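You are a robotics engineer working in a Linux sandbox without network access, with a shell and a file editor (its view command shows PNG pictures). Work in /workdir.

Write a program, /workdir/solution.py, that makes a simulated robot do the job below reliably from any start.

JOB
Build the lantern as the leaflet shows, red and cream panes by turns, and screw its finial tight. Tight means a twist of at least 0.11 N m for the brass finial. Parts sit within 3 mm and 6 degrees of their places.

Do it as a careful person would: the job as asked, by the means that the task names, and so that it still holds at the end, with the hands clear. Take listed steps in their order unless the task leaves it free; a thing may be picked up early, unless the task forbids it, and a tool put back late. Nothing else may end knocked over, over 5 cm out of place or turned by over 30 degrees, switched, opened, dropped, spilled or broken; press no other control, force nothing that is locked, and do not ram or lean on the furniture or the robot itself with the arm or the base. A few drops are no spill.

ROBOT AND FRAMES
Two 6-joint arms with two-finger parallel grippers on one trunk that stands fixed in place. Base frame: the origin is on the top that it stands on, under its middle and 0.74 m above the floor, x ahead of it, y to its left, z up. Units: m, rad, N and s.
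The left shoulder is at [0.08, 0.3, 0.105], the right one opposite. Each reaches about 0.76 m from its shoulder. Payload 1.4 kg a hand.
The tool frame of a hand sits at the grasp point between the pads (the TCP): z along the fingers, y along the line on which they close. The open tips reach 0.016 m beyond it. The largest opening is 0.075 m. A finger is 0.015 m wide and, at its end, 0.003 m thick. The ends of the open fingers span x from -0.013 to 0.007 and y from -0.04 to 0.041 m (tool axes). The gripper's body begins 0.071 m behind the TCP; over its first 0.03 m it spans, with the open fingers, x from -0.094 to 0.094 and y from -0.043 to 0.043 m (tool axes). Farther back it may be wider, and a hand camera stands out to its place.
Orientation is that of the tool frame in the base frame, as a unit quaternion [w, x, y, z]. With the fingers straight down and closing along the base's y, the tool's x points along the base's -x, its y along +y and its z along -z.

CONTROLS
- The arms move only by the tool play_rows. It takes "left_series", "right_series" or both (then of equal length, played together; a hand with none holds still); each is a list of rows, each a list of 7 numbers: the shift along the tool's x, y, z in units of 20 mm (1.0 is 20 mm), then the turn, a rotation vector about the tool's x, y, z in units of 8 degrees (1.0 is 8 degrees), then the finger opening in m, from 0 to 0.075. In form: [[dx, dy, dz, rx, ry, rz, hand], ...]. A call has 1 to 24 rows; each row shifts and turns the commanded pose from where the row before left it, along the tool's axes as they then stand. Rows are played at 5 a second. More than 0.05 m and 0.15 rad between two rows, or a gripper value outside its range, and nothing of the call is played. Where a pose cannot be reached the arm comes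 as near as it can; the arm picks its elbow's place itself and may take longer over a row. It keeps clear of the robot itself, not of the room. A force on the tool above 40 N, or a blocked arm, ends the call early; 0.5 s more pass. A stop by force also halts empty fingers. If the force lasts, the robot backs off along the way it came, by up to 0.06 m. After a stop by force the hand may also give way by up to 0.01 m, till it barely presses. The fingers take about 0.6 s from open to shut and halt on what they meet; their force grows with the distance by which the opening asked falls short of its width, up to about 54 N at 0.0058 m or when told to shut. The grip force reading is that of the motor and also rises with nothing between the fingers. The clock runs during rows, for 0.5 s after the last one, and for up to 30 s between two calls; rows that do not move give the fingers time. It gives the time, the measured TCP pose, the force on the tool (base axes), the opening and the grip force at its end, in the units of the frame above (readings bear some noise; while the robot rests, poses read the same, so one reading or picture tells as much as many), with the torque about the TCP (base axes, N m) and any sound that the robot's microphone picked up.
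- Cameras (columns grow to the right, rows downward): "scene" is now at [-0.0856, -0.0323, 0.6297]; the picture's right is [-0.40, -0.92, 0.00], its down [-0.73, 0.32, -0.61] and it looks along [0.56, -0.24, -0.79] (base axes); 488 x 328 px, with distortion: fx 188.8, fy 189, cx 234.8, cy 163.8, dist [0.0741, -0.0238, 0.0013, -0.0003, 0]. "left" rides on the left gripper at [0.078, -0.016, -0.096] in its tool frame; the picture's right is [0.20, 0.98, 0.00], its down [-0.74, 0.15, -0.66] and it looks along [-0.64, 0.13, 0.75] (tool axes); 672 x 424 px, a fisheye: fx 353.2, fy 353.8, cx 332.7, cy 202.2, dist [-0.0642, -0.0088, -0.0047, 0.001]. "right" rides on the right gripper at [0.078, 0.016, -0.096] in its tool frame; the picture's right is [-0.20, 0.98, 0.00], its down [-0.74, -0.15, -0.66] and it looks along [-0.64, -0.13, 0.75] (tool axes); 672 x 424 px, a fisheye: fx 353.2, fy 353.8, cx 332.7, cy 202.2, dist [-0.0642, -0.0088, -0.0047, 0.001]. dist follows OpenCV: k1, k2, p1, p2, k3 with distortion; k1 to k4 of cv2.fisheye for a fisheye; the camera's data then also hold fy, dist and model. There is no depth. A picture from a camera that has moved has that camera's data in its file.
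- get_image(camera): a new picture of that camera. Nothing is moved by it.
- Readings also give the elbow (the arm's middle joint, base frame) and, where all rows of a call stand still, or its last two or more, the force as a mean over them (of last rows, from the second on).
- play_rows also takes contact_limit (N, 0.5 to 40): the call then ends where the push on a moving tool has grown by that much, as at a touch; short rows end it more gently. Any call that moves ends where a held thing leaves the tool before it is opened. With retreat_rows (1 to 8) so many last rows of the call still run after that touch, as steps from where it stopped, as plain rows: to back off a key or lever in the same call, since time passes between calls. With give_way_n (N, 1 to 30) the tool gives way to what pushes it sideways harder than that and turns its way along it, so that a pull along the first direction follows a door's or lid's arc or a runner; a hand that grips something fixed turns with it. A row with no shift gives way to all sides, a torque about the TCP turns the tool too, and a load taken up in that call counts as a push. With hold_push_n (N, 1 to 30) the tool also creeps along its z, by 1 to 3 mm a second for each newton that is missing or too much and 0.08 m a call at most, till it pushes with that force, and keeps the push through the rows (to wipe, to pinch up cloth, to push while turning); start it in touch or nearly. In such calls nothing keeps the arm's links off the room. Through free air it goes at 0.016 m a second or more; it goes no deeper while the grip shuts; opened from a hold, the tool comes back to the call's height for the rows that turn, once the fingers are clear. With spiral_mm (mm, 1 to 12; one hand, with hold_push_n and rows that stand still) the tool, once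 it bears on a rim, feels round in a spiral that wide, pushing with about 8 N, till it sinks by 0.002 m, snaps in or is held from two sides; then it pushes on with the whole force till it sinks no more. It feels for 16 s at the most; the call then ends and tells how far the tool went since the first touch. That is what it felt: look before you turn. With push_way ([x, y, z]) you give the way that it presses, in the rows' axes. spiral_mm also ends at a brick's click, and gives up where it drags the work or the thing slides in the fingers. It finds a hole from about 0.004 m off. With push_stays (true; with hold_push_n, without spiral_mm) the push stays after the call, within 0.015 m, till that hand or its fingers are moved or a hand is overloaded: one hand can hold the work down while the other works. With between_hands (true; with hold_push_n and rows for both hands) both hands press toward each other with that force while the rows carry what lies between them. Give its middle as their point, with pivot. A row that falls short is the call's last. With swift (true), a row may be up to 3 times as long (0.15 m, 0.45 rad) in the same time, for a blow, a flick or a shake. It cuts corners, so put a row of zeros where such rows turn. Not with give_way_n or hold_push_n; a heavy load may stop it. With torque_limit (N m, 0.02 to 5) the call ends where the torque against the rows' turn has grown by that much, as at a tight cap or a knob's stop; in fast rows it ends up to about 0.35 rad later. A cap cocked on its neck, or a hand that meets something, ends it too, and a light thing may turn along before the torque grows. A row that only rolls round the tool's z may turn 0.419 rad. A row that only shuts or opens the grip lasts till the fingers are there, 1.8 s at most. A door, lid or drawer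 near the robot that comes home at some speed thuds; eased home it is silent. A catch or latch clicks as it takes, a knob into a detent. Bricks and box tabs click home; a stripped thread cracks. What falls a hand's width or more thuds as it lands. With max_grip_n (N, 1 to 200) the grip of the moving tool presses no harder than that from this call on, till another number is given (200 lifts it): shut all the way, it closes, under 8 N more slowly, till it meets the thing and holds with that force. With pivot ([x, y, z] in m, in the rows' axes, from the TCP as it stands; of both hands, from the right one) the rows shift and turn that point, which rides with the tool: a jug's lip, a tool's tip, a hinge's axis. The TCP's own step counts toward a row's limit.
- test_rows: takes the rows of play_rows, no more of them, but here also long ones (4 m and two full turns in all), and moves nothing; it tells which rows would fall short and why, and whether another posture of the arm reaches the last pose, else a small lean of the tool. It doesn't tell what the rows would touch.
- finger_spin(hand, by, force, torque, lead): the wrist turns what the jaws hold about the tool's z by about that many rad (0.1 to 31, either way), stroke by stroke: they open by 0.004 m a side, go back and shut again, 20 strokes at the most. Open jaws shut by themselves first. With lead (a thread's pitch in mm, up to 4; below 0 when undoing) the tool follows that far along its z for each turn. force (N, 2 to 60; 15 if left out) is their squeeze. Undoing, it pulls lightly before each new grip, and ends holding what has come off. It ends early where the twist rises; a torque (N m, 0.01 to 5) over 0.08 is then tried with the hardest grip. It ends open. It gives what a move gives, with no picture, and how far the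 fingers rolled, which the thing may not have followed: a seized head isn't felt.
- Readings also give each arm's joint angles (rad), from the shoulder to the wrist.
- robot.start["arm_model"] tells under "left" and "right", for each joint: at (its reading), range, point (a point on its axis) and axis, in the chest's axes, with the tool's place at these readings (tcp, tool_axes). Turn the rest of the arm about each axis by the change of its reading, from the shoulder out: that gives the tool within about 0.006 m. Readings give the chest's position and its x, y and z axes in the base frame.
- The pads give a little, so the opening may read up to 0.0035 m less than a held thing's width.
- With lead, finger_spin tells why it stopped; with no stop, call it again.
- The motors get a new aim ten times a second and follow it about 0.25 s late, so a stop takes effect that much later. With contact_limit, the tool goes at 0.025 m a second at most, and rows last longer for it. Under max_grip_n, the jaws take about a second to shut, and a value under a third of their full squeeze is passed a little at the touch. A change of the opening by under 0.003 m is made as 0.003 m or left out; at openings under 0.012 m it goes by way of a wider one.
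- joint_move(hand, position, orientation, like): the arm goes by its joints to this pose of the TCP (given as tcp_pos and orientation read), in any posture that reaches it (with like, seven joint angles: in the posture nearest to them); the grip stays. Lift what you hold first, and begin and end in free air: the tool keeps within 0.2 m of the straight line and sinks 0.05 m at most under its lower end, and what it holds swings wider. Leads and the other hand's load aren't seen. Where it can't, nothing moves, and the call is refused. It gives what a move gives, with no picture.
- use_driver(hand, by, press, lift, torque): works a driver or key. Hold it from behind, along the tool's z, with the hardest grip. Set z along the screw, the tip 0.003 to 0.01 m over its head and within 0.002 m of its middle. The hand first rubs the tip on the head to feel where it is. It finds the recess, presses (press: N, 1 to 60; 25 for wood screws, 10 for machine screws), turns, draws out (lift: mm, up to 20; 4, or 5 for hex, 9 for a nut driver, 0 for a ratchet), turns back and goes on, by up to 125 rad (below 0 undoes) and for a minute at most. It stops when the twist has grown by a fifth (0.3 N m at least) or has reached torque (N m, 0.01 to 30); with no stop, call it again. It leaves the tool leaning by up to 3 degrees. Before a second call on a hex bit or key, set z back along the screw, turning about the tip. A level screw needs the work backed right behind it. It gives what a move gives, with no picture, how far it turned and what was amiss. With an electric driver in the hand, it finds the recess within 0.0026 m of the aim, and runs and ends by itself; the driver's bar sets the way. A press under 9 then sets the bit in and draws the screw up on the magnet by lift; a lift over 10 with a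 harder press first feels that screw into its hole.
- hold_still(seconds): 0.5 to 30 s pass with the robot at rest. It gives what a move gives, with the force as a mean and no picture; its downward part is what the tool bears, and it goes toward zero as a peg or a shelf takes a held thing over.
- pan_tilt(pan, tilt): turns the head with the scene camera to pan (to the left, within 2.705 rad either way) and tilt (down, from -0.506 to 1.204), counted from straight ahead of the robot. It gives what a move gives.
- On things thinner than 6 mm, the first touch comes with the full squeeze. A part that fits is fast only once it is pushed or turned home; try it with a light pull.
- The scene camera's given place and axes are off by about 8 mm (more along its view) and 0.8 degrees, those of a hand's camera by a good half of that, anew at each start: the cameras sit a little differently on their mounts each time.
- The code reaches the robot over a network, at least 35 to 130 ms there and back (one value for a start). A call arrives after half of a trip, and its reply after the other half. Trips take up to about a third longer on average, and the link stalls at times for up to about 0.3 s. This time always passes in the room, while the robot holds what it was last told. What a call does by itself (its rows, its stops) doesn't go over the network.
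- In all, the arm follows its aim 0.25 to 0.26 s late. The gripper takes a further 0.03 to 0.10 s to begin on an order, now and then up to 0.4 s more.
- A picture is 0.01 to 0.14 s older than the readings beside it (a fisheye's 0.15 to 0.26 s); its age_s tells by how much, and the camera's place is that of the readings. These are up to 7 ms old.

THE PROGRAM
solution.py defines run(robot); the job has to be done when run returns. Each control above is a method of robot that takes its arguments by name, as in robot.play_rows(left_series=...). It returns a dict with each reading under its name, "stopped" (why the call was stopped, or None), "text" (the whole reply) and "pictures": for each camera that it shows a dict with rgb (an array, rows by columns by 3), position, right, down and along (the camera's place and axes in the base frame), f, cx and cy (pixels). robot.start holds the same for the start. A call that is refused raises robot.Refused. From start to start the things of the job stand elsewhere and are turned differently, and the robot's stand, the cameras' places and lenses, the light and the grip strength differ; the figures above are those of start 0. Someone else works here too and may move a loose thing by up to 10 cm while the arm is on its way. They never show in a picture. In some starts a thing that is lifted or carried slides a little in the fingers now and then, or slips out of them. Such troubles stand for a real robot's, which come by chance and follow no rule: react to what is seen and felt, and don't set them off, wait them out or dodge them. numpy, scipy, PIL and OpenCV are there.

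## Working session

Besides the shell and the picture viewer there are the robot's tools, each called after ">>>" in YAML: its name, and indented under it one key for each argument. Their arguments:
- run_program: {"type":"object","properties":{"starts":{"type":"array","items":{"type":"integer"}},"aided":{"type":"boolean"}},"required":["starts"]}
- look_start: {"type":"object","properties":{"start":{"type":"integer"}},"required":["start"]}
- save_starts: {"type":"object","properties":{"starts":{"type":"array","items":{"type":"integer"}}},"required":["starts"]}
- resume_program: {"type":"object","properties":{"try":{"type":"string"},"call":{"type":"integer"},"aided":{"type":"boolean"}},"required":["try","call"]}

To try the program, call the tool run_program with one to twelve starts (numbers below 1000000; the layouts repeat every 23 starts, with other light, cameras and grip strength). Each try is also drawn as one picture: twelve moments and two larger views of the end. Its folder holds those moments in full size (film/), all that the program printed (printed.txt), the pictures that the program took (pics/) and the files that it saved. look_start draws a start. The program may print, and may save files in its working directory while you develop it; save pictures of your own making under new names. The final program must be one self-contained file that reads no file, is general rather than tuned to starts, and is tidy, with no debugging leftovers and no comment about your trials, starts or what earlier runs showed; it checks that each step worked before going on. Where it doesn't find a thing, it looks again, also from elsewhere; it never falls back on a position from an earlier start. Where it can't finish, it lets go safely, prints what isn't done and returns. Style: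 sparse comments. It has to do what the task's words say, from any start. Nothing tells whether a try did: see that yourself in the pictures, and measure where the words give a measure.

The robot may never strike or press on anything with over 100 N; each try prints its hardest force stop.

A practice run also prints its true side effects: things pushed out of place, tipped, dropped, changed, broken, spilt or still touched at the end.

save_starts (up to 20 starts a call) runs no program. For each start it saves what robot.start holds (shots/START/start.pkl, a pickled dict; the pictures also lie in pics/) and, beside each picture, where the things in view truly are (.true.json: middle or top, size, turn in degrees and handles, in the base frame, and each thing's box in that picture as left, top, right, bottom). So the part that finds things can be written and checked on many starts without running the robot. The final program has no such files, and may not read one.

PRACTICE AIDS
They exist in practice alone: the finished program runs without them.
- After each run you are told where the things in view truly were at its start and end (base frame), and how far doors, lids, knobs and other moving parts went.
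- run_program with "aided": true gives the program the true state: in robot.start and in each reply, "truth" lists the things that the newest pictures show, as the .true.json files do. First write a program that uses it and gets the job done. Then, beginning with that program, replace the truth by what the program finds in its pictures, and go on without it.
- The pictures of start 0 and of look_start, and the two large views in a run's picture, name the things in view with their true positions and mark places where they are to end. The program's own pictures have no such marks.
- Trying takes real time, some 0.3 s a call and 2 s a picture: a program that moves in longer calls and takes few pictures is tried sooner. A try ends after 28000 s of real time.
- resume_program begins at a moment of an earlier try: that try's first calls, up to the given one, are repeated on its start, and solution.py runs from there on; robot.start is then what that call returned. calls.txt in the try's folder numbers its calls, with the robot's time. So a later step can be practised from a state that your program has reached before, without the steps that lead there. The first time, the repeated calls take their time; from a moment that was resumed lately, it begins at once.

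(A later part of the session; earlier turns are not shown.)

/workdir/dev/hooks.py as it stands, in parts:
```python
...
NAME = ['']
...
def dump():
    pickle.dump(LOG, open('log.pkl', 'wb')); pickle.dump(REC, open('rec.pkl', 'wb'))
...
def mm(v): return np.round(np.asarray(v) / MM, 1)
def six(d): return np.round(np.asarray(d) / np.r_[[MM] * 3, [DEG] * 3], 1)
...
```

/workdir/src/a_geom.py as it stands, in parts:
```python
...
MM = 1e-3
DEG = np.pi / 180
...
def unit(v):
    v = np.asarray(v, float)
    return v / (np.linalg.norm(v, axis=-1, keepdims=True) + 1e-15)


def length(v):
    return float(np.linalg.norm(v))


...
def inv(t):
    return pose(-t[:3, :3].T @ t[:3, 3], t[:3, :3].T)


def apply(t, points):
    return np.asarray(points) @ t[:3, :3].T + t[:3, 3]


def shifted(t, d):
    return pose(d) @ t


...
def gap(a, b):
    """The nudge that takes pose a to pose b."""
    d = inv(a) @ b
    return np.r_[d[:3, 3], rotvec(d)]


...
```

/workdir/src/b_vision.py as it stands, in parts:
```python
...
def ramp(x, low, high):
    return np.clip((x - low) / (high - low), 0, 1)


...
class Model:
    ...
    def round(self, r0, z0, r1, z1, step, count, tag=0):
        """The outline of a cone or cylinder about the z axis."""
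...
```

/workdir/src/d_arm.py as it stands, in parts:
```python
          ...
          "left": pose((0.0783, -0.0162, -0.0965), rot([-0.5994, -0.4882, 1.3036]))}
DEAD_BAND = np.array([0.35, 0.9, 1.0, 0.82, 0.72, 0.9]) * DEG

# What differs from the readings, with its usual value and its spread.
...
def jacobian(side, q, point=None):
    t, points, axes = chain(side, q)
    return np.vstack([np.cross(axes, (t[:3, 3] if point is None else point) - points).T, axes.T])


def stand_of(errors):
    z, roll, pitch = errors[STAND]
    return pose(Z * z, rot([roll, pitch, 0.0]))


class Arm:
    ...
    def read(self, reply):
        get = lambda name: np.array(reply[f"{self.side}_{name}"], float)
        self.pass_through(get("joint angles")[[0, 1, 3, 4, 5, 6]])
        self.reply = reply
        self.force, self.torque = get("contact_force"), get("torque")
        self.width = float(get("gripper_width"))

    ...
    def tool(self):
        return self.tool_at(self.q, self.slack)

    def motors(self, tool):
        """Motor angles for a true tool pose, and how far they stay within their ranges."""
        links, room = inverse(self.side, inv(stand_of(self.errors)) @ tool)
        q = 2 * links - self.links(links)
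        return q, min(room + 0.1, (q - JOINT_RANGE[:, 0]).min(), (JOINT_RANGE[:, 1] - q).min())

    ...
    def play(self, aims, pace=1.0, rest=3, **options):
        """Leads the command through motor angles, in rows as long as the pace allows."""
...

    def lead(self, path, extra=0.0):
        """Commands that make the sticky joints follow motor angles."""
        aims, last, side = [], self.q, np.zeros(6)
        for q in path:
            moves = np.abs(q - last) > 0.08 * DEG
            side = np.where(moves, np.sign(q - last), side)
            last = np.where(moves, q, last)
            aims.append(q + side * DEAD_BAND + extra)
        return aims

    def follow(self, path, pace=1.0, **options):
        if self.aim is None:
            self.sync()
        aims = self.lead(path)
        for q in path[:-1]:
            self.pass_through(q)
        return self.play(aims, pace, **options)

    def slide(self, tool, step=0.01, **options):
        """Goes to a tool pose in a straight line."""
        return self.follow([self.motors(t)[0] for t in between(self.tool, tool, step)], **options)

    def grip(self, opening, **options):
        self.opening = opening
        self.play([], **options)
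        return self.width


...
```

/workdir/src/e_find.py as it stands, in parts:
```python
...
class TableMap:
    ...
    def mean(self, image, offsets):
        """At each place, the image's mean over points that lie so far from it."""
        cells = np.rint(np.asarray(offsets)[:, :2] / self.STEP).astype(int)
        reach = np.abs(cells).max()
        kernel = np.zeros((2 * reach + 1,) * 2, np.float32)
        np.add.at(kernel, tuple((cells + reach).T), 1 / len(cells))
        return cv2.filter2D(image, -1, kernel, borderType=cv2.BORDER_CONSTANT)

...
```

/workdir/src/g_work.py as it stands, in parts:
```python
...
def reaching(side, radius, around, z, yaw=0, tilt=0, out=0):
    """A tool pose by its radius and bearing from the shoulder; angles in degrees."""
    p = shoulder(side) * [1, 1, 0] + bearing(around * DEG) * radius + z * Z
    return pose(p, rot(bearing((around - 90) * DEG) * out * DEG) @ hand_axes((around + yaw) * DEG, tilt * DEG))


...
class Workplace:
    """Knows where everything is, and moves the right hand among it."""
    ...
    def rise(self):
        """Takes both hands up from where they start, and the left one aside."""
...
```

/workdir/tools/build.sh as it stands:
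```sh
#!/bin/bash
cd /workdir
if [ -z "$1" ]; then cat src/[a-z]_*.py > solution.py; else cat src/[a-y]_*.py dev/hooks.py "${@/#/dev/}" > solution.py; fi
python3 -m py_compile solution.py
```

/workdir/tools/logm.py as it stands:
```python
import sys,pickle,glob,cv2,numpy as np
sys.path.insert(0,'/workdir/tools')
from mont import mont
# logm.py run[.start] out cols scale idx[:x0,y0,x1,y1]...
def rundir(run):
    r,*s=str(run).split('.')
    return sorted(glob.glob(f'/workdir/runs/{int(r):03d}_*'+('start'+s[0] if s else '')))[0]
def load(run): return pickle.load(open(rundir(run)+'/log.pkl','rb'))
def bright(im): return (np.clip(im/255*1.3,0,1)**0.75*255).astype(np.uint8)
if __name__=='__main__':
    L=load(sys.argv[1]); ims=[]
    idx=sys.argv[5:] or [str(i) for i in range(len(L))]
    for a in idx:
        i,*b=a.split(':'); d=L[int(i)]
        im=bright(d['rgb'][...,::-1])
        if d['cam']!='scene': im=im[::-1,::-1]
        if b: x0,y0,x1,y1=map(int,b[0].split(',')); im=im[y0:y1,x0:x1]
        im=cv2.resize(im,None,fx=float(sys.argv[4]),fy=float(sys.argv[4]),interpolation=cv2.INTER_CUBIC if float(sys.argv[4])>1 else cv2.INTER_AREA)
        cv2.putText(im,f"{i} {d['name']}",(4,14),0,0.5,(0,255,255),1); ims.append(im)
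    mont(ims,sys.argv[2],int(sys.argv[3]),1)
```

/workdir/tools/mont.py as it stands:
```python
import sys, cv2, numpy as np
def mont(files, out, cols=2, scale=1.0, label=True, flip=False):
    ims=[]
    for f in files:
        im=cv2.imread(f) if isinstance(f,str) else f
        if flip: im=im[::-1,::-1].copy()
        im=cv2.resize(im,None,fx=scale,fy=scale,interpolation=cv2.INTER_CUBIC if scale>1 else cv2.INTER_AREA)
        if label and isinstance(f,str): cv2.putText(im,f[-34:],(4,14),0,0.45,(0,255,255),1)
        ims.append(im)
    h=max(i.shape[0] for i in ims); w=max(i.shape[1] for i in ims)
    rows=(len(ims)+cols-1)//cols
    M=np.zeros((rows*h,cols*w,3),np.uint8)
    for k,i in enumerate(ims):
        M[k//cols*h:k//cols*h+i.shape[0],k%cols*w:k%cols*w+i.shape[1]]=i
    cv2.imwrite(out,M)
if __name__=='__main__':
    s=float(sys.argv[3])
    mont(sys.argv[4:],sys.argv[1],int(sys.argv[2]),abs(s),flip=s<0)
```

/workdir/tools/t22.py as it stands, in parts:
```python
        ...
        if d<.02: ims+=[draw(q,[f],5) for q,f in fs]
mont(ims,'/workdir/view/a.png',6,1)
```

```bash
cd /workdir; cut -c1-200 runs/015_start0/printed.txt | head -110
```

```text
base radius 0.3236703942068535
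TAKE candle cost 0.07 tilt 8 h 0.040 t 72.6
  look 18 [-0.2  0.1  0.3 -0.1  0.1 -0. ] 0.85 112 true-est [-0.1 -0.5 -1.2] tilt 0/0.4
  look 19 [-0.3 -0.  -0.1 -0.   0.  -0.2] 0.86 112 true-est [ 0.2 -0.5 -1.1] tilt 0/0.4
  at [ 2.3 -1.7  1.7  0.4  0.6  0.2] width 0.0369 16.2 True
  in hand 20 [-1.6 -1.  -0.1 -0.3  0.2 -0. ] 0.69 70 true-est [-2.2  0.3 -0.6] tilt 0/0.2
  base 21 [ 0.3 -0.4  0.6 -0.1 -0.2 -0.1] 0.9 262
  in hand 21 [-0.  -0.  -0.3  0.4 -0.3 -0. ] 0.69 70 true-est [-0.5 -0.9 -0.8] tilt 1/0.1
  hover 1 [-0.   0.3 10.1  0.1 -0.2  0.1] 0.0369
  down [ 0.2  0.7  2.3  0.1 -0.1 -0.2] [ 0.3 -1.   0.9]
  base 22 [-0.   0.3 -0.   0.1 -0.   0. ] 0.87 295
  DONE 22 [ 0.3 -0.1  0.  -0.3  0.2  0. ] 0.94 89 true-est [ 0.1  0.1 -1.5] tilt 0/0.2
TAKE post cost 0.15 tilt 10 h 0.132 t 119.7
  look 23 [ 0.2  2.1 -1.2  0.3 -0.   0. ] 0.74 110 true-est [-0.5 -2.6  1.2] tilt 0/0.3
  look 24 [-0.1 -0.1  0.3 -0.1  0.1  0. ] 0.67 110 true-est [-0.5 -2.7  0.9] tilt 0/0.1
  at [ 2.   0.3  3.1 -0.1  0.7  0. ] width 0.0117 44.3 True
  in hand 25 [-0.6 -0.3  0.3 -0.3 -0.   0. ] 0.63 86 true-est [-1.1 -2.5  1.8] tilt 0/0.3
  base 26 [0.8 0.5 0.3 0.1 0.2 0.1] 0.91 128
  in hand 26 [-0.3  0.1  0.8  0.3  0.   0. ] 0.77 86 true-est [-0.6 -0.   1. ] tilt 1/0.9
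  hover 3 [ 1.2 -0.1 15.4  0.2 -0.1 -0.2] 0.0117
  down [ 1.  -2.4  9.2  0.4 -0.2 -0.1] [ 2.2 -0.7  6.9]
   [put post 169.6] None the right tool went since the first touch: [-0.0002, -0.0012, -0.0003]
  spiral [ 1.4  5.5  8.4  4.4 -0.7  1.1] [-1.3 -0.8  5.8]
  in hand 27 [-0.7 -3.   2.2 -0.8  0.1  0. ] 0.68 85 true-est [-4.8 -1.1  2.4] tilt 3/0.1
  base 28 [ 0.4 -1.1  0.7 -0.1 -0.  -0. ] 0.89 122
  in hand 28 [-1.9 -4.6 -0.  -2.   0.8 -0. ] 0.64 86 true-est [-2.2 -0.3 -0.9] tilt 4/1.1
  hover 3 [-0.3 -2.3 11.5 -0.6  0.2 -0. ] 0.0117
  down [-0.1 -2.1 10.5  0.5 -0.1 -0.2] [2.2 1.1 7.8]
   [put post 200.4] None the right tool went since the first touch: [-0.0002, -0.0006, -0.0005]
  spiral [ 2.4  6.6  9.4  5.2 -1.1 -0.9] [-0.5 -1.   5.7]
  in hand 29 [-2.5 -9.4  2.1 -3.8  0.9 -0. ] 0.66 87 true-est [-5.6 -0.9  1.6] tilt 8/0.3
  base 30 [-0.4  0.2 -1.4  0.  -0.1  0.1] 0.92 98
  in hand 30 [-2.  -5.  -0.5 -2.5  1.  -0. ] 0.61 90 true-est [-1.4 -1.  -1.7] tilt 6/1.7
  hover 3 [-2.2 -5.2 10.7 -1.3  0.4  0. ] 0.012
  down [-2.4 -5.2  2.2 -1.1  0.5 -0.2] [2.6 1.1 3.8]
  base 31 [-0.6  1.1 -0.5  0.2  0.1 -0. ] 0.87 53
  DONE 31 [ 1.1 -5.3  1.2 -3.8  1.4 -0. ] 0.12 116 no truth
TAKE post cost 0.08 tilt 10 h 0.132 t 219.9
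  look 32 [-0.8  2.2 -0.6  0.5 -0.  -0. ] 0.67 112 true-est [-0.1 -1.9 -0.2] tilt 0/0.5
  look 33 [ 0.7 -0.6  0.1 -0.4  0.   0. ] 0.63 112 true-est [-0.8 -1.8 -0.3] tilt 0/0.1
  at [-0.4 -0.4  0.8 -0.   0.2 -0.1] width 0.0117 43.0 True
  in hand 34 [-0.   0.2  0.4 -0.1  0.3 -0. ] 0.68 88 true-est [-0.3 -1.9  1.2] tilt 0/0.2
  base 35 [ 0.6 -0.7  0.9  0.1 -0.1 -0.1] 0.91 96
  in hand 35 [ 0.1 -0.2  1.   0.4 -0.1 -0. ] 0.79 89 true-est [-0.9 -0.8  0.1] tilt 1/0.7
  hover 3 [-1.2 -0.7 13.7 -0.3  0.2  0.2] 0.0117
  down [-0.8 -0.1 -0.7 -0.3  0.2  0.1] [4.4 2.3 3.4]
  base 36 [ 0.3  0.3  0.3 -0.2 -0.   0.1] 0.86 85
  DONE 36 [ 0.   0.7  0.   0.4 -0.2  0. ] 0.77 112 true-est [-0.4 -0.5 -0.5] tilt 0/0.0
TAKE post cost 0.02 tilt 10 h 0.132 t 256.5
  look 37 [ 0.7  2.1 -1.7  0.4  0.   0. ] 0.65 110 true-est [-0.8 -1.3  2. ] tilt 0/0.4
  look 38 [-0.2  0.8  0.5 -0.2  0.1 -0. ] 0.69 110 true-est [-0.8 -2.3  1.6] tilt 0/0.3
  at [ 3.1 -0.8  4.2  0.1  0.8 -0.1] width 0.0117 43.5 True
  in hand 39 [-0.5 -1.1  0.5 -0.3  0.4 -0. ] 0.75 84 true-est [-0.6 -2.2  3.2] tilt 0/0.3
  base 40 [-0.8  0.2  0.2  0.1 -0.   0. ] 0.91 154
  in hand 40 [ 0.1 -0.2  1.   0.3 -0.2  0. ] 0.73 82 true-est [-1.1  0.2  1.2] tilt 0/0.6
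  hover 3 [ 1.  -1.2 11.6 -0.6  0.2  0. ] 0.0117
  down [ 0.6  0.4 -0.8 -0.2  0.2  0. ] [3.7 0.4 1.2]
  base 41 [-0.4 -0.9 -1.4 -0.1  0.1 -0. ] 0.92 132
  DONE 41 [ 0.3  0.4  0.2  0.6 -0.2 -0. ] 0.73 112 true-est [-0.5 -0.9 -0.6] tilt 0/0.1
TAKE post cost 0.04 tilt 10 h 0.132 t 294.6
  look 42 [ 0.5  1.5 -0.3  0.4 -0.2  0. ] 0.84 112 true-est [-0.3 -2.2 -0.6] tilt 0/0.4
  look 43 [ 0.4 -0.4  1.1 -0.1 -0.1 -0. ] 0.7 112 true-est [-0.6 -1.9 -1.8] tilt 0/0.4
  at [ 1.6  0.3  3.6 -0.3  0.8 -0.2] width 0.0117 44.6 True
  in hand 44 [-1.  -0.3  0.1 -0.2  0.4  0. ] 0.74 87 true-est [-0.1 -2.2  0.8] tilt 0/0.4
  base 45 [ 0.8  0.2  0.4 -0.1 -0.2 -0. ] 0.84 203
  in hand 45 [ 0.2  0.5  0.4  0.5 -0.2 -0. ] 0.74 87 true-est [ 0.2  0.1 -0.2] tilt 0/0.0
  hover 3 [-0.1  0.5 15.6  0.1 -0.1  0.1] 0.0117
  down [-0.1  1.3  8.3  0.7 -0.2  0.2] [1.6 2.5 6. ]
   [put post 329.1] stopped in row 10 (right hand): it sank and bears again, or is held from two sides; the commanded pose is now the measured one the right tool went since the first touch: [-0.0024, 
  spiral [ 0.9  1.2 -0.9  1.8 -1.2  0.9] [0.  0.9 2.6]
  base 46 [ 0.3  0.4 -0.3  0.  -0.  -0.2] 0.87 182
  DONE 46 [ 0.3  1.  -0.5  0.1  0.  -0. ] 0.65 112 true-est [ 0.5 -0.2 -0.5] tilt 0/0.2
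TAKE post cost 0.03 tilt 10 h 0.132 t 334.2
  look 47 [ 1.   1.9 -1.1  0.4 -0.1  0. ] 0.72 110 true-est [-0.8 -1.3  0.3] tilt 0/0.4
  look 48 [-0.7 -0.1  0.  -0.2  0.1 -0. ] 0.71 110 true-est [-0.2 -1.4  0.2] tilt 0/0.2
  at [ 1.2  0.9  4.  -0.1  1.1 -0.1] width 0.0117 43.7 True
  in hand 49 [-0.6  0.1  1.8 -0.2  0.   0. ] 0.73 83 true-est [-0.7 -0.3  2.2] tilt 0/0.3
  base 50 [-1.4 -0.1  0.5  0.2  0.3  0.3] 0.81 268
  in hand 50 [-0.1  0.1  0.2  0.   0.   0. ] 0.46 83 true-est [-0.7  0.   1.3] tilt 0/0.4
  hover 3 [-0.3 -1.2 13.9 -0.3 -0.   0.1] 0.0117
  down [-0.5 -2.7  9.9  0.7 -0.3  0.1] [1.1 0.4 8.6]
   [put post 387.1] None the right tool went since the first touch: [-0.0008, 0.0001, -0.0001]
  spiral [-1.1  0.   9.1  2.2 -0.8 -0.6] [-3.1 -1.4  8.6]
  in hand 51 [-1.3 -3.1  0.9 -1.1  0.5 -0. ] 0.51 87 true-est [-2.5 -0.8  1.3] tilt 2/0.5
  base 52 [ 0.1 -0.5  0.4 -0.2  0.  -0. ] 0.83 257
  in hand 52 [-0.2  0.1  0.   0.1  0.1  0. ] 0.52 85 true-est [-0.7 -0.6  0.6] tilt 1/0.9
  hover 3 [ 0.2 -1.  14.2 -0.2  0.1 -0.1] 0.0117
  down [-0.5 -2.1 10.4  0.6 -0.2  0.1] [ 1.8 -0.2  6.9]
   [put post 406.4] stopped in row 10 (right hand): it sank and bears again, or is held from two sides; the commanded pose is now the measured one the right tool went since the first touch: [-0.0003, 
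  spiral [-0.3 -0.3 -0.8  1.5 -0.5  0.2] [-0.3 -0.2  2.8]
  base 53 [ 0.5  0.6 -0.6  0.1 -0.   0. ] 0.8 239
  DONE 53 [ 0.3 -0.2 -0.6 -0.3 -0.2 -0. ] 0.53 113 true-est [ 0.3 -0.4 -0.5] tilt 0/0.1
TAKE post cost 0.03 tilt 10 h 0.132 t 411.4
  look 54 [ 0.3  1.3  0.2  0.5 -0.4 -0. ] 0.82 117 true-est [-0.3 -1.2 -0.7] tilt 0/0.6
  look 55 [-0.5 -1.   0.3 -0.   0.1  0. ] 0.77 117 true-est [ 0.  -0.2 -1. ] tilt 0/0.5
  at [1.  1.2 6.5 0.  1.2 0. ] width 0.0117 43.9 True
  in hand 56 [-0.4  0.6  0.8 -0.3 -0.1  0. ] 0.79 84 true-est [ 0.1 -0.1  0.2] tilt 0/0.5
  base 57 [ 0.4 -0.1  0.2 -0.1 -0.2  0. ] 0.73 222
  in hand 57 [ 0.1  1.5 -0.1  0.5  0.1 -0. ] 0.46 84 true-est [ 0.5  0.7 -0.2] tilt 0/0.5
  hover 3 [ 0.4 -1.7 13.7 -0.5  0.1 -0.1] 0.0117
  down [-0.9 -1.7 -0.2 -0.3  0.2 -0. ] [2.8 0.  0.5]
  base 58 [-0.4 -1.  -0.4 -0.1  0.2 -0.2] 0.73 225
  DONE 58 [ 0.7 -0.2 -0.5 -0.2 -0.4 -0. ] 0.38 118 true-est [ 0.1  0.1 -0.4] tilt 0/0.1
TAKE pane cost 1.44 tilt 10 h 0.116 t 447.9
  look 59 [ 0.   0.7  0.1 -0.   0.1  0.4] 0.72 81 true-est [ 0.9 -1.8 -0.8] tilt 0/0.1
  look 60 [ 0.5  0.3  0.1  0.2 -0.1  0. ] 0.63 81 true-est [ 0.5 -2.  -1. ] tilt 0/0.2
  at [ 0.7  0.1  0.2  0.4  0.3 -0.1] width 0.0044 33.1 True
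  in hand 61 [-0.  -1.3  0.2 -0.4  0.2 -0.1] 0.65 65 true-est [ 0.9 -2.2 -1.5] tilt 1/0.6
  base 62 [-0.3  0.8  0.6 -0.   0.  -0.1] 0.85 150
  in hand 62 [-0. -0. -0.  0. -0. -0.] 0.0 0 true-est [ 0.6 -0.8 -1.7] tilt 1/0.4
```

```bash
cd /workdir; cat > dev/e9.py <<'E'
def probe(robot):
    w=Workplace(robot); a=w.arm; NAME[0]='move'; w.rise()
    a.follow([a.motors(reaching('right',.3,-60,.19,0,12))[0]])
    a.follow([a.motors(reaching('right',.3,-60,.15,40,10))[0]])
    q0=a.q.copy(); out=[]
    def rd():
        r=a.reply; w_,x,y,z=r['right_orientation']
        return (a.reply['time_s'],a.aim.copy(),a.q.copy(),np.array(r['right_tcp_pos']),np.array(r['right_orientation']),a.force.copy())
    NAME[0]='ramp'
    a.play([q0],rest=1)
    seq=list(np.arange(0,2.01,.1))+list(np.arange(1.9,-2.01,-.1))+list(np.arange(-1.9,1.5,.1))
    for d in seq:
        a.play([q0+d*DEG],rest=0); out.append(rd())
    for k in range(4): a.play([],rest=10); out.append(rd())
    seq=list(np.arange(1,-2.01,-.3))+list(np.arange(-1.7,2.1,.3))
    for d in seq:
        a.play([q0+d*DEG],rest=2); out.append(rd())
    pickle.dump((q0,out),open('ramp.pkl','wb'))
    print(a.reply['text'])
E
tools/build.sh e9.py; echo ok
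```

```text
ok
```

>>> run_program:
  starts: [0]
  aided: true

```text
start 0: the program ran to its end; ended at 134 s after 132 calls; force stops 0; side effects: none; picture: runs/016_start0/film.png
truly, at the start (base frame, m): lantern base middle [0.372, -0.174, 0.016], turned 179.0 degrees; electric candle middle [0.133, -0.448, 0.033], turned -54.0 degrees; lantern post middle [0.207, 0.069, 0.075], turned -90.0 degrees; red silk pane middle [0.227, -0.382, 0.069], turned -90.0 degrees; lantern post middle [0.207, 0.023, 0.075], turned -90.0 degrees; cream silk pane middle [0.362, -0.382, 0.069], turned -90.0 degrees; lantern post middle [0.207, -0.023, 0.075], turned -90.0 degrees; red silk pane middle [0.272, -0.382, 0.069], turned -90.0 degrees; lantern post middle [0.253, 0.069, 0.075], turned -90.0 degrees; cream silk pane middle [0.407, -0.382, 0.069], turned -90.0 degrees; lantern post middle [0.253, 0.023, 0.075], turned -90.0 degrees; red silk pane middle [0.317, -0.382, 0.069], turned -90.0 degrees; lantern post middle [0.253, -0.023, 0.075], turned -90.0 degrees; cream silk pane middle [0.452, -0.382, 0.069], turned -90.0 degrees; lantern roof middle [0.37, 0.024, 0.034], turned -95.0 degrees; brass finial middle [0.34, -0.464, 0.012], turned -85.0 degrees
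truly, at the end (base frame, m): lantern base middle [0.372, -0.174, 0.016], turned 179.0 degrees; electric candle middle [0.133, -0.448, 0.033], turned -54.0 degrees; lantern post middle [0.207, 0.069, 0.075], turned -90.0 degrees; red silk pane middle [0.227, -0.382, 0.069], turned -90.0 degrees; lantern post middle [0.207, 0.023, 0.075], turned -90.0 degrees; cream silk pane middle [0.362, -0.382, 0.069], turned -90.0 degrees; lantern post middle [0.207, -0.023, 0.075], turned -90.0 degrees; red silk pane middle [0.272, -0.382, 0.069], turned -90.0 degrees; lantern post middle [0.253, 0.069, 0.075], turned -90.0 degrees; cream silk pane middle [0.407, -0.382, 0.069], turned -90.0 degrees; lantern post middle [0.253, 0.023, 0.075], turned -90.0 degrees; red silk pane middle [0.317, -0.382, 0.069], turned -90.0 degrees; lantern post middle [0.253, -0.023, 0.075], turned -90.0 degrees; cream silk pane middle [0.452, -0.382, 0.069], turned -90.0 degrees; lantern roof middle [0.37, 0.024, 0.034], turned -95.0 degrees; brass finial middle [0.34, -0.464, 0.012], turned -85.0 degrees
time_s: 134.0
left_tcp_pos: [0.2373, 0.4506, 0.2238]
left_orientation: [0.15, -0.345, 0.925, 0.059]
left_contact_force: [0.5, -0.3, 0.5]
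left_mean force: [0.28, 0.06, 0.12]
left_torque: [0.02, -0.03, 0.01]
left_gripper_width: 0.0749
left_grip_force: 0.1
left_joint angles: [-0.698, -0.202, 0.0, 1.597, 1.422, 1.581, 0.012]
left_elbow: [0.0349, 0.2791, 0.3639]
right_tcp_pos: [0.2068, -0.5506, 0.1419]
right_orientation: [0.059, 0.168, 0.984, -0.004]
right_contact_force: [0.3, -0.5, 0.7]
right_mean force: [-0.37, -0.29, 0.98]
right_torque: [0.0, -0.04, 0.07]
right_gripper_width: 0.0749
right_grip_force: 0.1
right_joint angles: [-0.997, 0.124, 0.0, 1.611, 1.319, 1.489, -0.654]
right_elbow: [0.089, -0.3438, 0.367]
right joints allow a turn about the tool's z of: [2.793, -1.396]
chest position: [0.0001, 0.0002, 0.105]
chest axes: [[1.0, 0.0, 0.0], [0.0, 1.0, 0.0], [0.0, 0.0, 1.0]]
head pan, tilt: [-0.41, 0.915]
```

```bash
cd /workdir; python3 - <<'E'
import pickle,numpy as np
import matplotlib; matplotlib.use('Agg'); import matplotlib.pyplot as P
q0,o=pickle.load(open('runs/016_start0/ramp.pkl','rb')); D=np.pi/180
A=np.array([x[1]-q0 for x in o])/D; Q=np.array([x[2]-q0 for x in o])/D
f,ax=P.subplots(2,3,figsize=(15,8)); n=len(o)-24-4
for j,a in enumerate(ax.ravel()):
    a.plot(A[:n+4,j],Q[:n+4,j],'.-'); a.plot(A[n+4:,j],Q[n+4:,j],'r.-'); a.grid(); a.set_title('J%d'%(j+1))
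P.tight_layout(); P.savefig('view/a.png',dpi=80)
E
```

```text
Traceback (most recent call last):
  File "<stdin>", line 2, in <module>
ModuleNotFoundError: No module named 'matplotlib'
```

View /workdir/view/a.png

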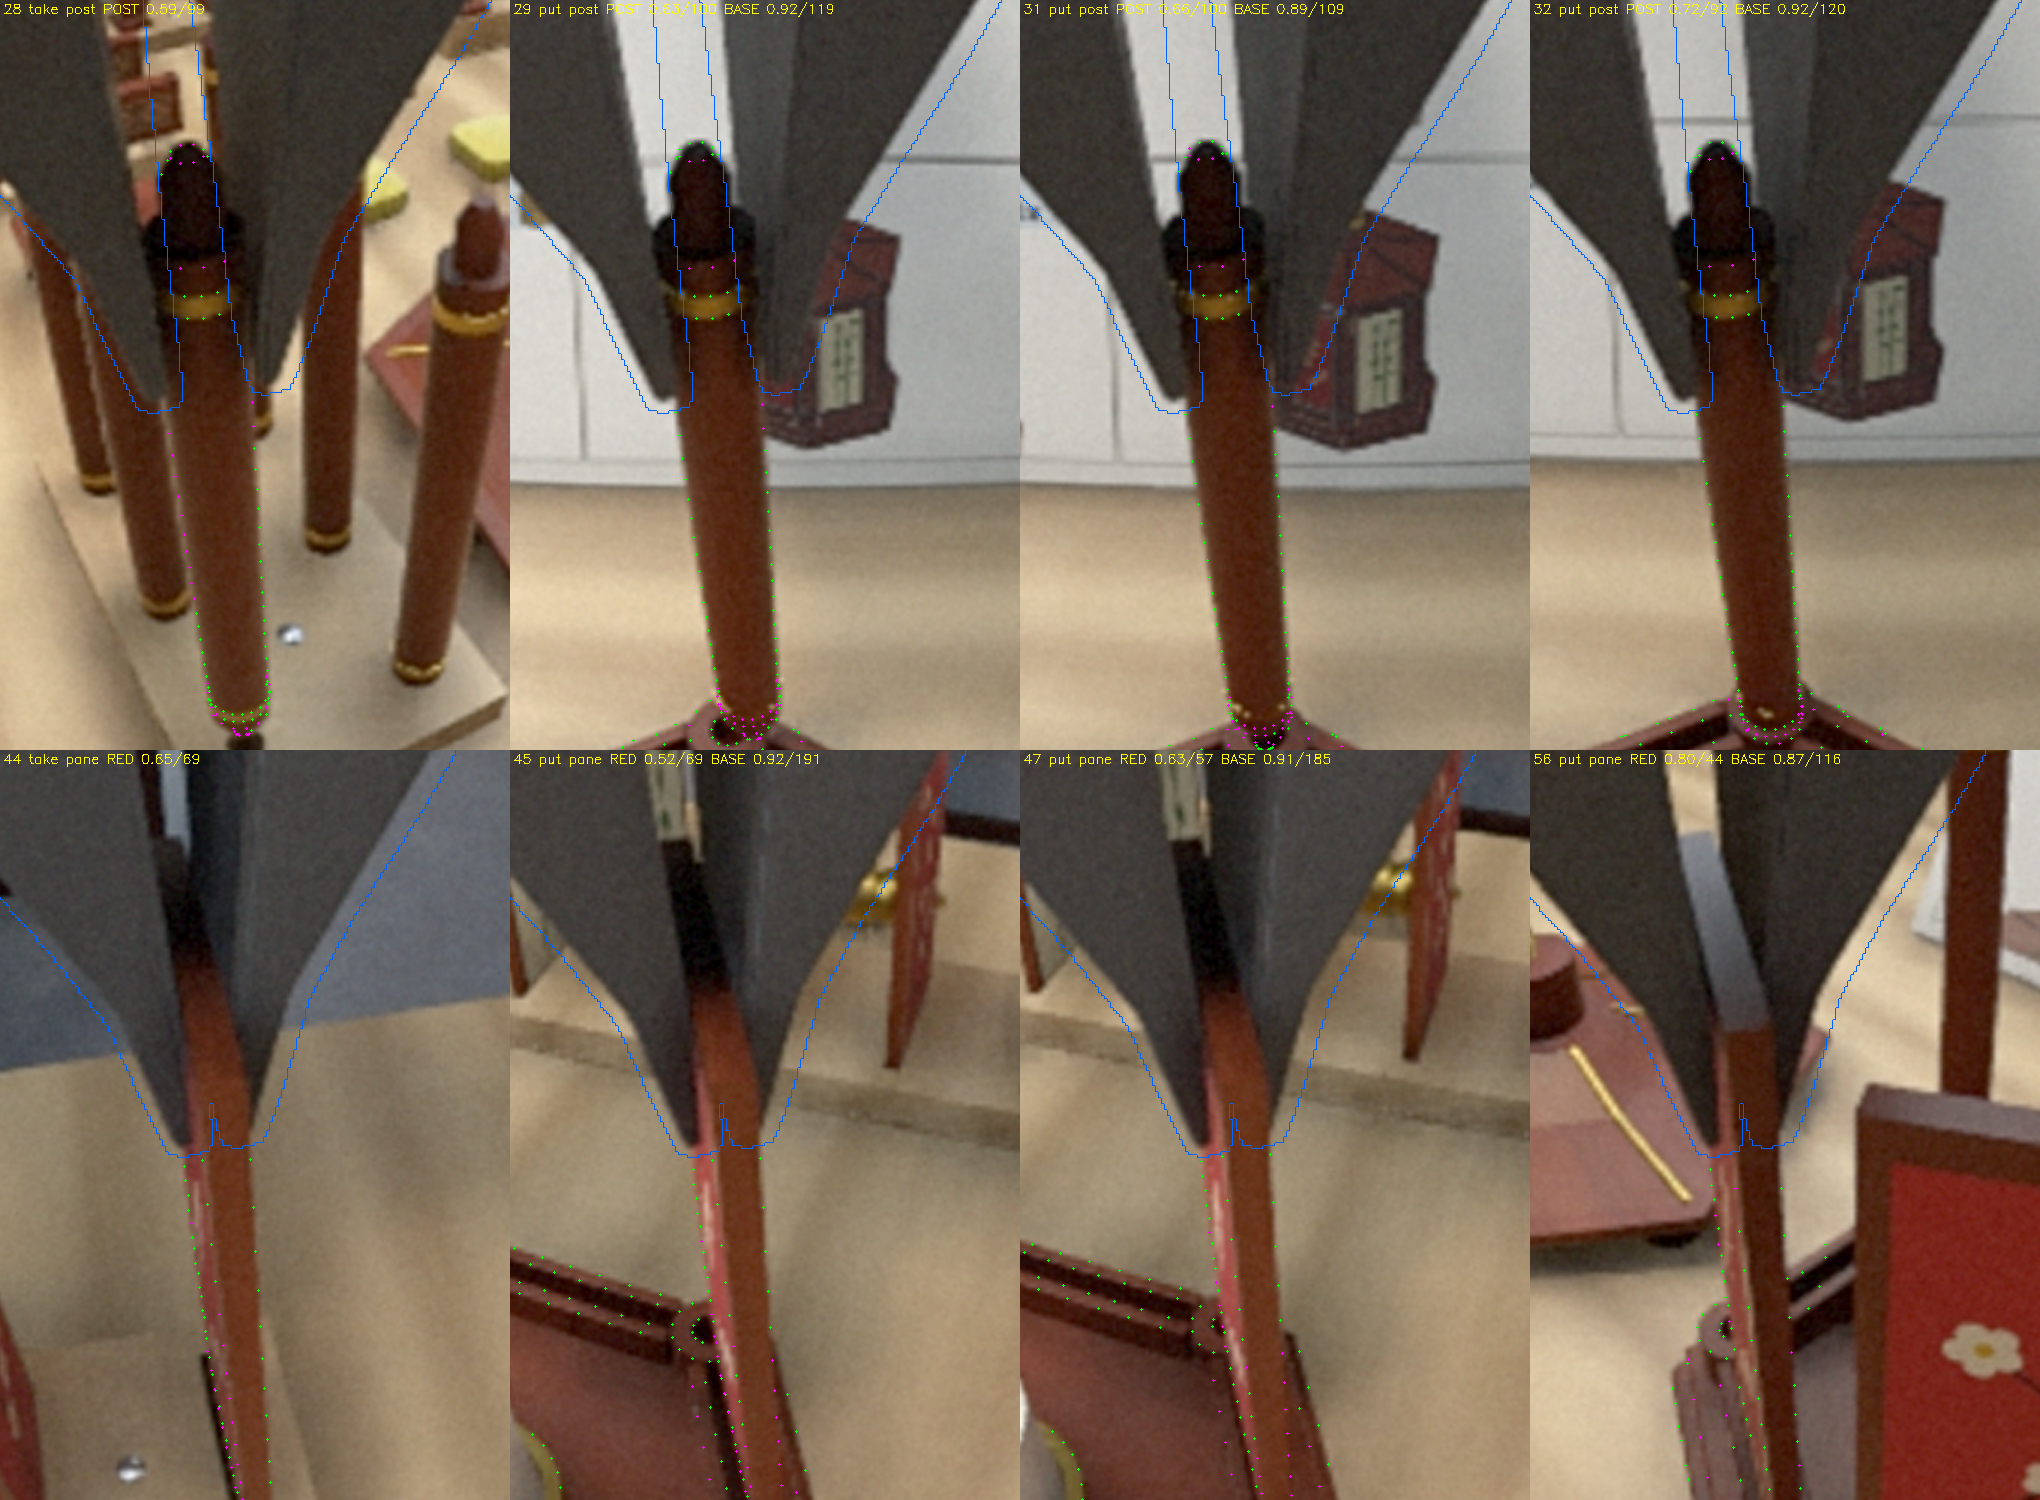

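```bash
cd /workdir; python3 - <<'E'
import pickle,numpy as np
np.set_printoptions(precision=2,suppress=True,linewidth=200)
q0,o=pickle.load(open('runs/016_start0/ramp.pkl','rb')); D=np.pi/180
A=np.array([x[1]-q0 for x in o])/D; Q=np.array([x[2]-q0 for x in o])/D
last=None
for i,(a,q) in enumerate(zip(A,Q)):
    if i<62 or i>=96: print(i,'%5.1f'%a[0],' '.join('%5.2f'%v for v in q))
E
```

```text
0   0.0 -0.29  0.06 -0.11  0.00  0.06  0.00
1   0.1 -0.29  0.06 -0.11  0.00  0.06  0.00
2   0.2 -0.06  0.06  0.00  0.00  0.06  0.00
3   0.3 -0.06  0.06  0.00  0.00  0.06  0.11
4   0.4  0.00  0.06  0.00  0.00  0.17  0.11
5   0.5  0.11  0.06  0.00  0.00  0.17  0.11
6   0.6  0.11  0.06  0.11  0.00  0.17  0.11
7   0.7  0.11  0.06  0.29  0.00  0.29  0.11
8   0.8  0.23  0.06  0.40  0.06  0.29  0.11
9   0.9  0.34  0.06  0.40  0.06  0.29  0.11
10   1.0  0.52  0.06  0.40  0.29  0.29  0.11
11   1.1  0.52  0.29  0.40  0.29  0.40  0.23
12   1.2  0.52  0.29  0.80  0.29  0.40  0.23
13   1.3  0.63  0.29  0.86  0.34  0.40  0.40
14   1.4  0.92  0.46  0.86  0.69  0.57  0.63
15   1.5  0.92  0.57  0.97  0.74  0.69  0.63
16   1.6  0.92  0.57  0.97  0.74  0.69  0.63
17   1.7  1.15  0.80  0.97  1.09  0.86  0.92
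18   1.8  1.15  0.80  1.38  1.09  0.97  0.92
19   1.9  1.55  0.97  1.38  1.15  1.38  1.20
20   2.0  1.60  1.49  1.49  1.49  1.38  1.38
21   1.9  1.60  1.49  1.38  1.55  1.38  1.38
22   1.8  1.60  1.49  1.38  1.49  1.38  1.38
23   1.7  1.60  1.49  1.38  1.55  1.38  1.38
24   1.6  1.60  1.49  1.38  1.49  1.26  1.38
25   1.5  1.60  1.49  1.38  1.49  1.26  1.38
26   1.4  1.43  1.49  1.38  1.49  1.26  1.38
27   1.3  1.43  1.49  1.38  1.49  1.26  1.32
28   1.2  1.43  1.49  1.38  1.49  1.26  1.32
29   1.1  1.32  1.49  1.38  1.49  1.20  1.32
30   1.0  1.32  1.49  1.26  1.49  1.20  1.32
31   0.9  1.03  1.49  1.26  1.49  1.09  1.32
32   0.8  1.03  1.49  1.26  1.49  1.09  1.32
33   0.7  1.03  1.49  1.26  1.26  1.09  1.20
34   0.6  1.03  1.49  1.26  1.26  1.09  1.20
35   0.5  0.74  1.49  1.20  1.15  1.09  1.03
36   0.4  0.63  1.49  1.20  1.15  0.97  0.80
37   0.3  0.52  1.49  1.20  1.15  0.97  0.69
38   0.2  0.40  1.49  1.09  1.09  0.80  0.63
39   0.1  0.23  1.49  1.09  0.86  0.80  0.69
40   0.0  0.23  1.38  1.09  0.74  0.80  0.63
41  -0.1  0.11  1.09  0.97  0.34  0.57  0.52
42  -0.2 -0.06  1.09  0.97  0.34  0.46  0.29
43  -0.3 -0.06  1.09  0.97  0.29  0.46  0.29
44  -0.4 -0.17  0.80  0.86  0.06  0.29  0.23
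45  -0.5 -0.17  0.80  0.46  0.06  0.29  0.23
46  -0.6 -0.17  0.69  0.40  0.00  0.17  0.23
47  -0.7 -0.29  0.57  0.29  0.00 -0.11  0.11
48  -0.8 -0.57  0.57  0.29  0.00 -0.11 -0.17
49  -0.9 -0.57  0.57  0.17  0.00 -0.23 -0.17
50  -1.0 -0.69  0.40  0.11 -0.23 -0.40 -0.29
51  -1.1 -0.74  0.40 -0.23 -0.34 -0.40 -0.29
52  -1.2 -0.74  0.06 -0.23 -0.40 -0.40 -0.29
53  -1.3 -0.74  0.06 -0.23 -0.40 -0.40 -0.40
54  -1.4 -1.15 -0.11 -0.29 -0.63 -0.74 -0.57
55  -1.5 -1.15 -0.11 -0.63 -0.63 -0.80 -0.69
56  -1.6 -1.15 -0.23 -0.63 -0.80 -0.80 -0.69
57  -1.7 -1.38 -0.23 -0.69 -0.80 -0.80 -0.80
58  -1.8 -1.49 -0.74 -0.80 -0.92 -1.32 -1.20
59  -1.9 -1.49 -0.74 -0.80 -1.03 -1.20 -1.20
60  -2.0 -1.55 -0.74 -0.80 -1.15 -1.32 -1.20
61  -1.9 -1.55 -0.80 -0.80 -1.20 -1.32 -1.32
96   1.4  0.92  0.57  0.86  0.74  0.80  0.52
97   1.4  0.92  0.57  0.86  0.74  0.80  0.52
98   1.4  0.92  0.57  0.86  0.74  0.80  0.52
99   1.0  0.92  0.57  0.86  0.74  0.80  0.52
100   0.7  0.63  0.57  0.80  0.74  0.69  0.52
101   0.4  0.63  0.57  0.80  0.74  0.57  0.40
102   0.1  0.40  0.57  0.80  0.74  0.46  0.40
103  -0.2  0.11  0.57  0.69  0.57  0.46  0.29
104  -0.5 -0.06  0.57  0.69  0.29  0.17  0.23
105  -0.8 -0.34  0.46  0.29  0.17 -0.11 -0.11
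106  -1.1 -0.69  0.06  0.17 -0.34 -0.34 -0.29
107  -1.4 -1.09 -0.11  0.00 -0.80 -0.63 -0.57
108  -1.7 -1.15 -0.74 -0.29 -1.32 -0.80 -0.57
109  -2.0 -1.66 -0.74 -0.92 -1.32 -1.32 -1.38
110  -1.7 -1.66 -0.74 -0.92 -1.32 -1.32 -1.38
111  -1.4 -1.55 -0.74 -0.92 -1.32 -1.20 -1.38
112  -1.1 -1.38 -0.74 -0.92 -1.32 -1.15 -1.32
113  -0.8 -1.38 -0.74 -0.80 -1.32 -1.15 -1.32
114  -0.5 -1.15 -0.74 -0.80 -1.03 -1.03 -1.32
115  -0.2 -0.74 -0.74 -0.80 -0.92 -0.80 -1.20
116   0.1 -0.57 -0.74 -0.69 -0.80 -0.63 -1.20
117   0.4 -0.29 -0.52 -0.52 -0.52 -0.52 -0.80
118   0.7  0.00  0.00 -0.29 -0.11 -0.11 -0.57
119   1.0  0.52  0.40 -0.11  0.57  0.17  0.00
120   1.3  0.92  0.46  0.40  0.69  0.46  0.29
121   1.6  1.32  0.46  0.86  0.74  0.86  0.63
122   1.9  1.60  0.69  1.49  0.74  1.49  1.03
```

```bash
cd /workdir/tools; cat > t24.py <<'E'
from core import *
for run in ('15','12','14','11','10.0','10.11','10.15','10.17','10.2'):
    R=[r for r in pickle.load(open(rundir(run)+'/rec.pkl','rb')) if r['side']=='right']
    rows=[[] for _ in range(6)]
    for a,b in zip(R,R[1:]):
        if b['aim'] is None or a['aim'] is None or b['extra'] or abs(b['f'][2])>5.5: continue
        e=(b['aim']-b['q'])/DEG; mv=(b['q']-a['q'])/DEG; lev=jacobian('right',b['q'])[2]
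        if np.abs(e).max()>3: continue
        for j in range(6):
            if abs(mv[j])>.5 and np.sign(mv[j])*e[j]>-.3: rows[j].append((np.sign(mv[j]),lev[j],e[j],abs(mv[j])))
    print('run',run)
    for j in range(6):
        d=np.array(rows[j])
        if len(d)<8: continue
        A=np.c_[d[:,0],d[:,1],d[:,0]*np.abs(d[:,1])] if j in(1,2,3) else np.c_[d[:,0],d[:,1]+(j==0)]
        x=np.linalg.lstsq(A,d[:,2],rcond=None)[0]; res=d[:,2]-A@x
        sm=d[:,3]<8
        print('  J',j+1,len(d),x.round(2),'rms',res.std().round(2),'lever',d[:,1].min().round(2),d[:,1].max().round(2),'lag small/large moves',(res*d[:,0])[sm].mean().round(2) if sm.any() else None,(res*d[:,0])[~sm].mean().round(2) if (~sm).any() else None)
E
python3 t24.py 2>/dev/null | head -44
```

```text
run 15
  J 1 33 [0.29 0.01] rms 0.31 lever 0.0 0.0 lag small/large moves -0.15 0.03
  J 2 51 [-0.15  0.51  3.89] rms 0.24 lever -0.4 -0.13 lag small/large moves 0.05 -0.11
  J 3 92 [0.62 0.86 1.52] rms 0.48 lever -0.39 -0.24 lag small/large moves 0.01 -0.03
  J 4 80 [ 0.83  2.24 -0.95] rms 0.36 lever -0.15 0.01 lag small/large moves -0.01 0.04
  J 5 27 [0.56 4.78] rms 0.16 lever -0.05 0.05 lag small/large moves -0.02 0.07
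  J 6 41 [  0.75 -11.11] rms 0.34 lever -0.01 0.01 lag small/large moves -0.07 0.15
run 12
  J 1 31 [0.25 0.13] rms 0.34 lever 0.0 0.0 lag small/large moves -0.06 0.02
  J 2 41 [ 0.13 -0.15  2.52] rms 0.34 lever -0.39 -0.13 lag small/large moves 0.06 -0.12
  J 3 50 [0.79 1.26 1.06] rms 0.43 lever -0.39 -0.24 lag small/large moves -0.03 0.05
  J 4 52 [ 0.72 -0.99  1.41] rms 0.44 lever -0.15 0.01 lag small/large moves -0.09 0.22
  J 5 22 [0.54 2.59] rms 0.2 lever -0.05 0.05 lag small/large moves -0.01 0.02
  J 6 23 [0.8  4.18] rms 0.29 lever -0.01 0.01 lag small/large moves -0.0 0.0
run 14
  J 1 16 [0.25 0.08] rms 0.4 lever 0.0 0.0 lag small/large moves 0.01 -0.0
  J 2 16 [-0.31  0.3   3.71] rms 0.31 lever -0.34 -0.13 lag small/large moves -0.1 0.1
  J 3 15 [ 1.16  0.46 -1.41] rms 0.37 lever -0.32 -0.18 lag small/large moves -0.23 0.26
  J 4 10 [ 0.86 -2.83  3.28] rms 0.37 lever -0.08 0.07 lag small/large moves 0.01 -0.01
  J 5 12 [0.78 3.76] rms 0.17 lever -0.05 0.05 lag small/large moves -0.04 0.09
  J 6 13 [ 0.74 22.67] rms 0.32 lever -0.01 0.01 lag small/large moves -0.14 0.12
run 11
  J 1 33 [0.25 0.16] rms 0.31 lever -0.0 -0.0 lag small/large moves 0.03 -0.01
  J 2 30 [-0.41  0.29  4.19] rms 0.27 lever -0.44 -0.13 lag small/large moves 0.07 -0.03
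  J 3 31 [0.86 0.49 0.18] rms 0.41 lever -0.36 -0.21 lag small/large moves -0.16 0.07
  J 4 32 [ 0.55 -1.77  7.67] rms 0.42 lever -0.12 0.1 lag small/large moves -0.01 0.01
  J 5 32 [0.82 3.44] rms 0.29 lever -0.1 0.06 lag small/large moves -0.05 0.02
  J 6 32 [0.89 5.88] rms 0.38 lever -0.01 0.01 lag small/large moves -0.24 0.06
run 10.0
  J 1 27 [0.29 0.08] rms 0.23 lever 0.0 0.0 lag small/large moves 0.1 -0.04
  J 2 24 [-0.29  0.55  4.25] rms 0.26 lever -0.36 -0.13 lag small/large moves 0.03 -0.05
  J 3 21 [ 0.95  0.75 -0.19] rms 0.34 lever -0.31 -0.16 lag small/large moves -0.1 0.09
  J 4 17 [ 0.85 -2.1  -0.44] rms 0.33 lever -0.07 0.1 lag small/large moves -0.08 0.26
  J 5 19 [0.72 6.32] rms 0.29 lever -0.05 0.05 lag small/large moves -0.12 0.26
  J 6 23 [ 1.01 -9.34] rms 0.54 lever -0.02 0.01 lag small/large moves -0.5 0.38
run 10.11
  J 1 17 [ 0.37 -0.08] rms 0.35 lever -0.0 -0.0 lag small/large moves 0.02 -0.0
  J 2 15 [ 0.6  -0.51 -0.61] rms 0.31 lever -0.35 -0.11 lag small/large moves 0.02 -0.03
  J 3 11 [ 1.98  1.   -4.54] rms 0.49 lever -0.31 -0.14 lag small/large moves -0.23 0.19
  J 4 10 [ 0.44 -0.69  3.92] rms 0.18 lever -0.07 0.1 lag small/large moves -0.02 0.07
  J 5 11 [0.52 3.63] rms 0.22 lever -0.05 0.05 lag small/large moves -0.02 0.19
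  J 6 15 [0.63 4.59] rms 0.39 lever -0.02 0.01 lag small/large moves -0.2 0.41
run 10.15
  J 1 21 [ 0.36 -0.16] rms 0.2 lever -0.0 -0.0 lag small/large moves -0.02 0.0
```

```bash
cd /workdir; python3 - <<'E'
p='src/d_arm.py'; s=open(p).read()
s=s.replace('''DEAD_BAND = np.array([0.35, 0.9, 1.0, 0.82, 0.72, 0.9]) * DEG
''','')
s=s.replace('''def stand_of(errors):''','''def friction(side, q):
    """How far each command lies from its joint at ease, and how far beyond that it must go to move it."""
    levers = jacobian(side, q)[2]
    return (np.array([0, 0.5, 0.9, 0, 3.7, 0]) * levers * DEG,
            np.array([0.36, max(0.35, 3.7 * abs(levers[1])), 0.95, 0.8, 0.66, 0.8]) * DEG)


def stand_of(errors):''')
s=s.replace('''    def lead(self, path, extra=0.0):''','''    def lead(self, path):''')
s=s.replace('''            aims.append(q + side * DEAD_BAND + extra)
''','''            ease, band = friction(self.side, q)
            aims.append(q + ease + side * band)
''')
s=s.replace('''    def grip(self, opening''','''    def inch(self, step):
        """Urges some joints on by a little, and leaves the others at ease."""
        ease, band = friction(self.side, self.q)
        way = np.sign(step)
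        lag = np.maximum((self.aim - self.q - ease) * way, 0.65 * band)
        return self.play([self.q + ease + way * (lag + 0.04 * DEG) + 0.7 * step], rest=0)

    def steer(self, tip, goal, near, turn=None, tries=12):
        """Brings a point of the tool to a goal, within near: across and along the tool's fingers, and in height."""
        for k in range(tries):
            place = apply(self.tool, tip)
            across = unit(self.tool[:3, 1] * [1, 1, 0])
            axes = np.array([across, np.cross(Z, across), Z]) / np.asarray(near)[:, None]
            miss = axes @ (goal(place[2]) - place)
            if max(length(miss[:2]), abs(miss[2])) < 1:
                return k
            joints = [0, 1, 3 if k % 4 < 2 else 2]
            levers = axes @ jacobian(self.side, self.q, place)[:3, joints]
            wanted = np.linalg.solve(levers, miss)
            step = np.zeros(6)
            step[joints] = wanted * (np.linalg.norm(levers * wanted, axis=0) > 0.55)
            self.inch(step)
        return -1

    def grip(self, opening''')
open(p,'w').write(s)
E
cat > dev/e9.py <<'E'
def probe(robot):
    w=Workplace(robot); a=w.arm; NAME[0]='move'; w.rise(); rng=np.random.default_rng(0)
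    for r,yaw in ((.3,40),(.37,0),(.2,-60)):
        a.follow([a.motors(reaching('right',r,-60,.19,0,14))[0]])
        T=reaching('right',r,-60,.15,yaw,10); tip=apply(inv(T),T[:3,3]-Z*.125); res=[]
        for n in range(10):
            t=shifted(T,rng.normal(0,[.003,.003,.001]))
            a.slide(shifted(t,Z*.01),pace=.3,rest=0); a.slide(t,pace=.15,rest=0)
            g=apply(t,tip); m0=g-apply(a.tool,tip); log=[]
            def goal(z): log.append(mm(g-apply(a.tool,tip))); return g
            k=a.steer(tip,goal,[.5*MM,.5*MM,1.5*MM]); res.append(k)
            print(k,' '.join('%.1f'%np.hypot(*l[:2]) for l in log),'| z',log[0][2],log[-1][2],'rot',six(gap(t,a.tool))[3:])
E
tools/build.sh e9.py; echo ok
```

```text
ok
```

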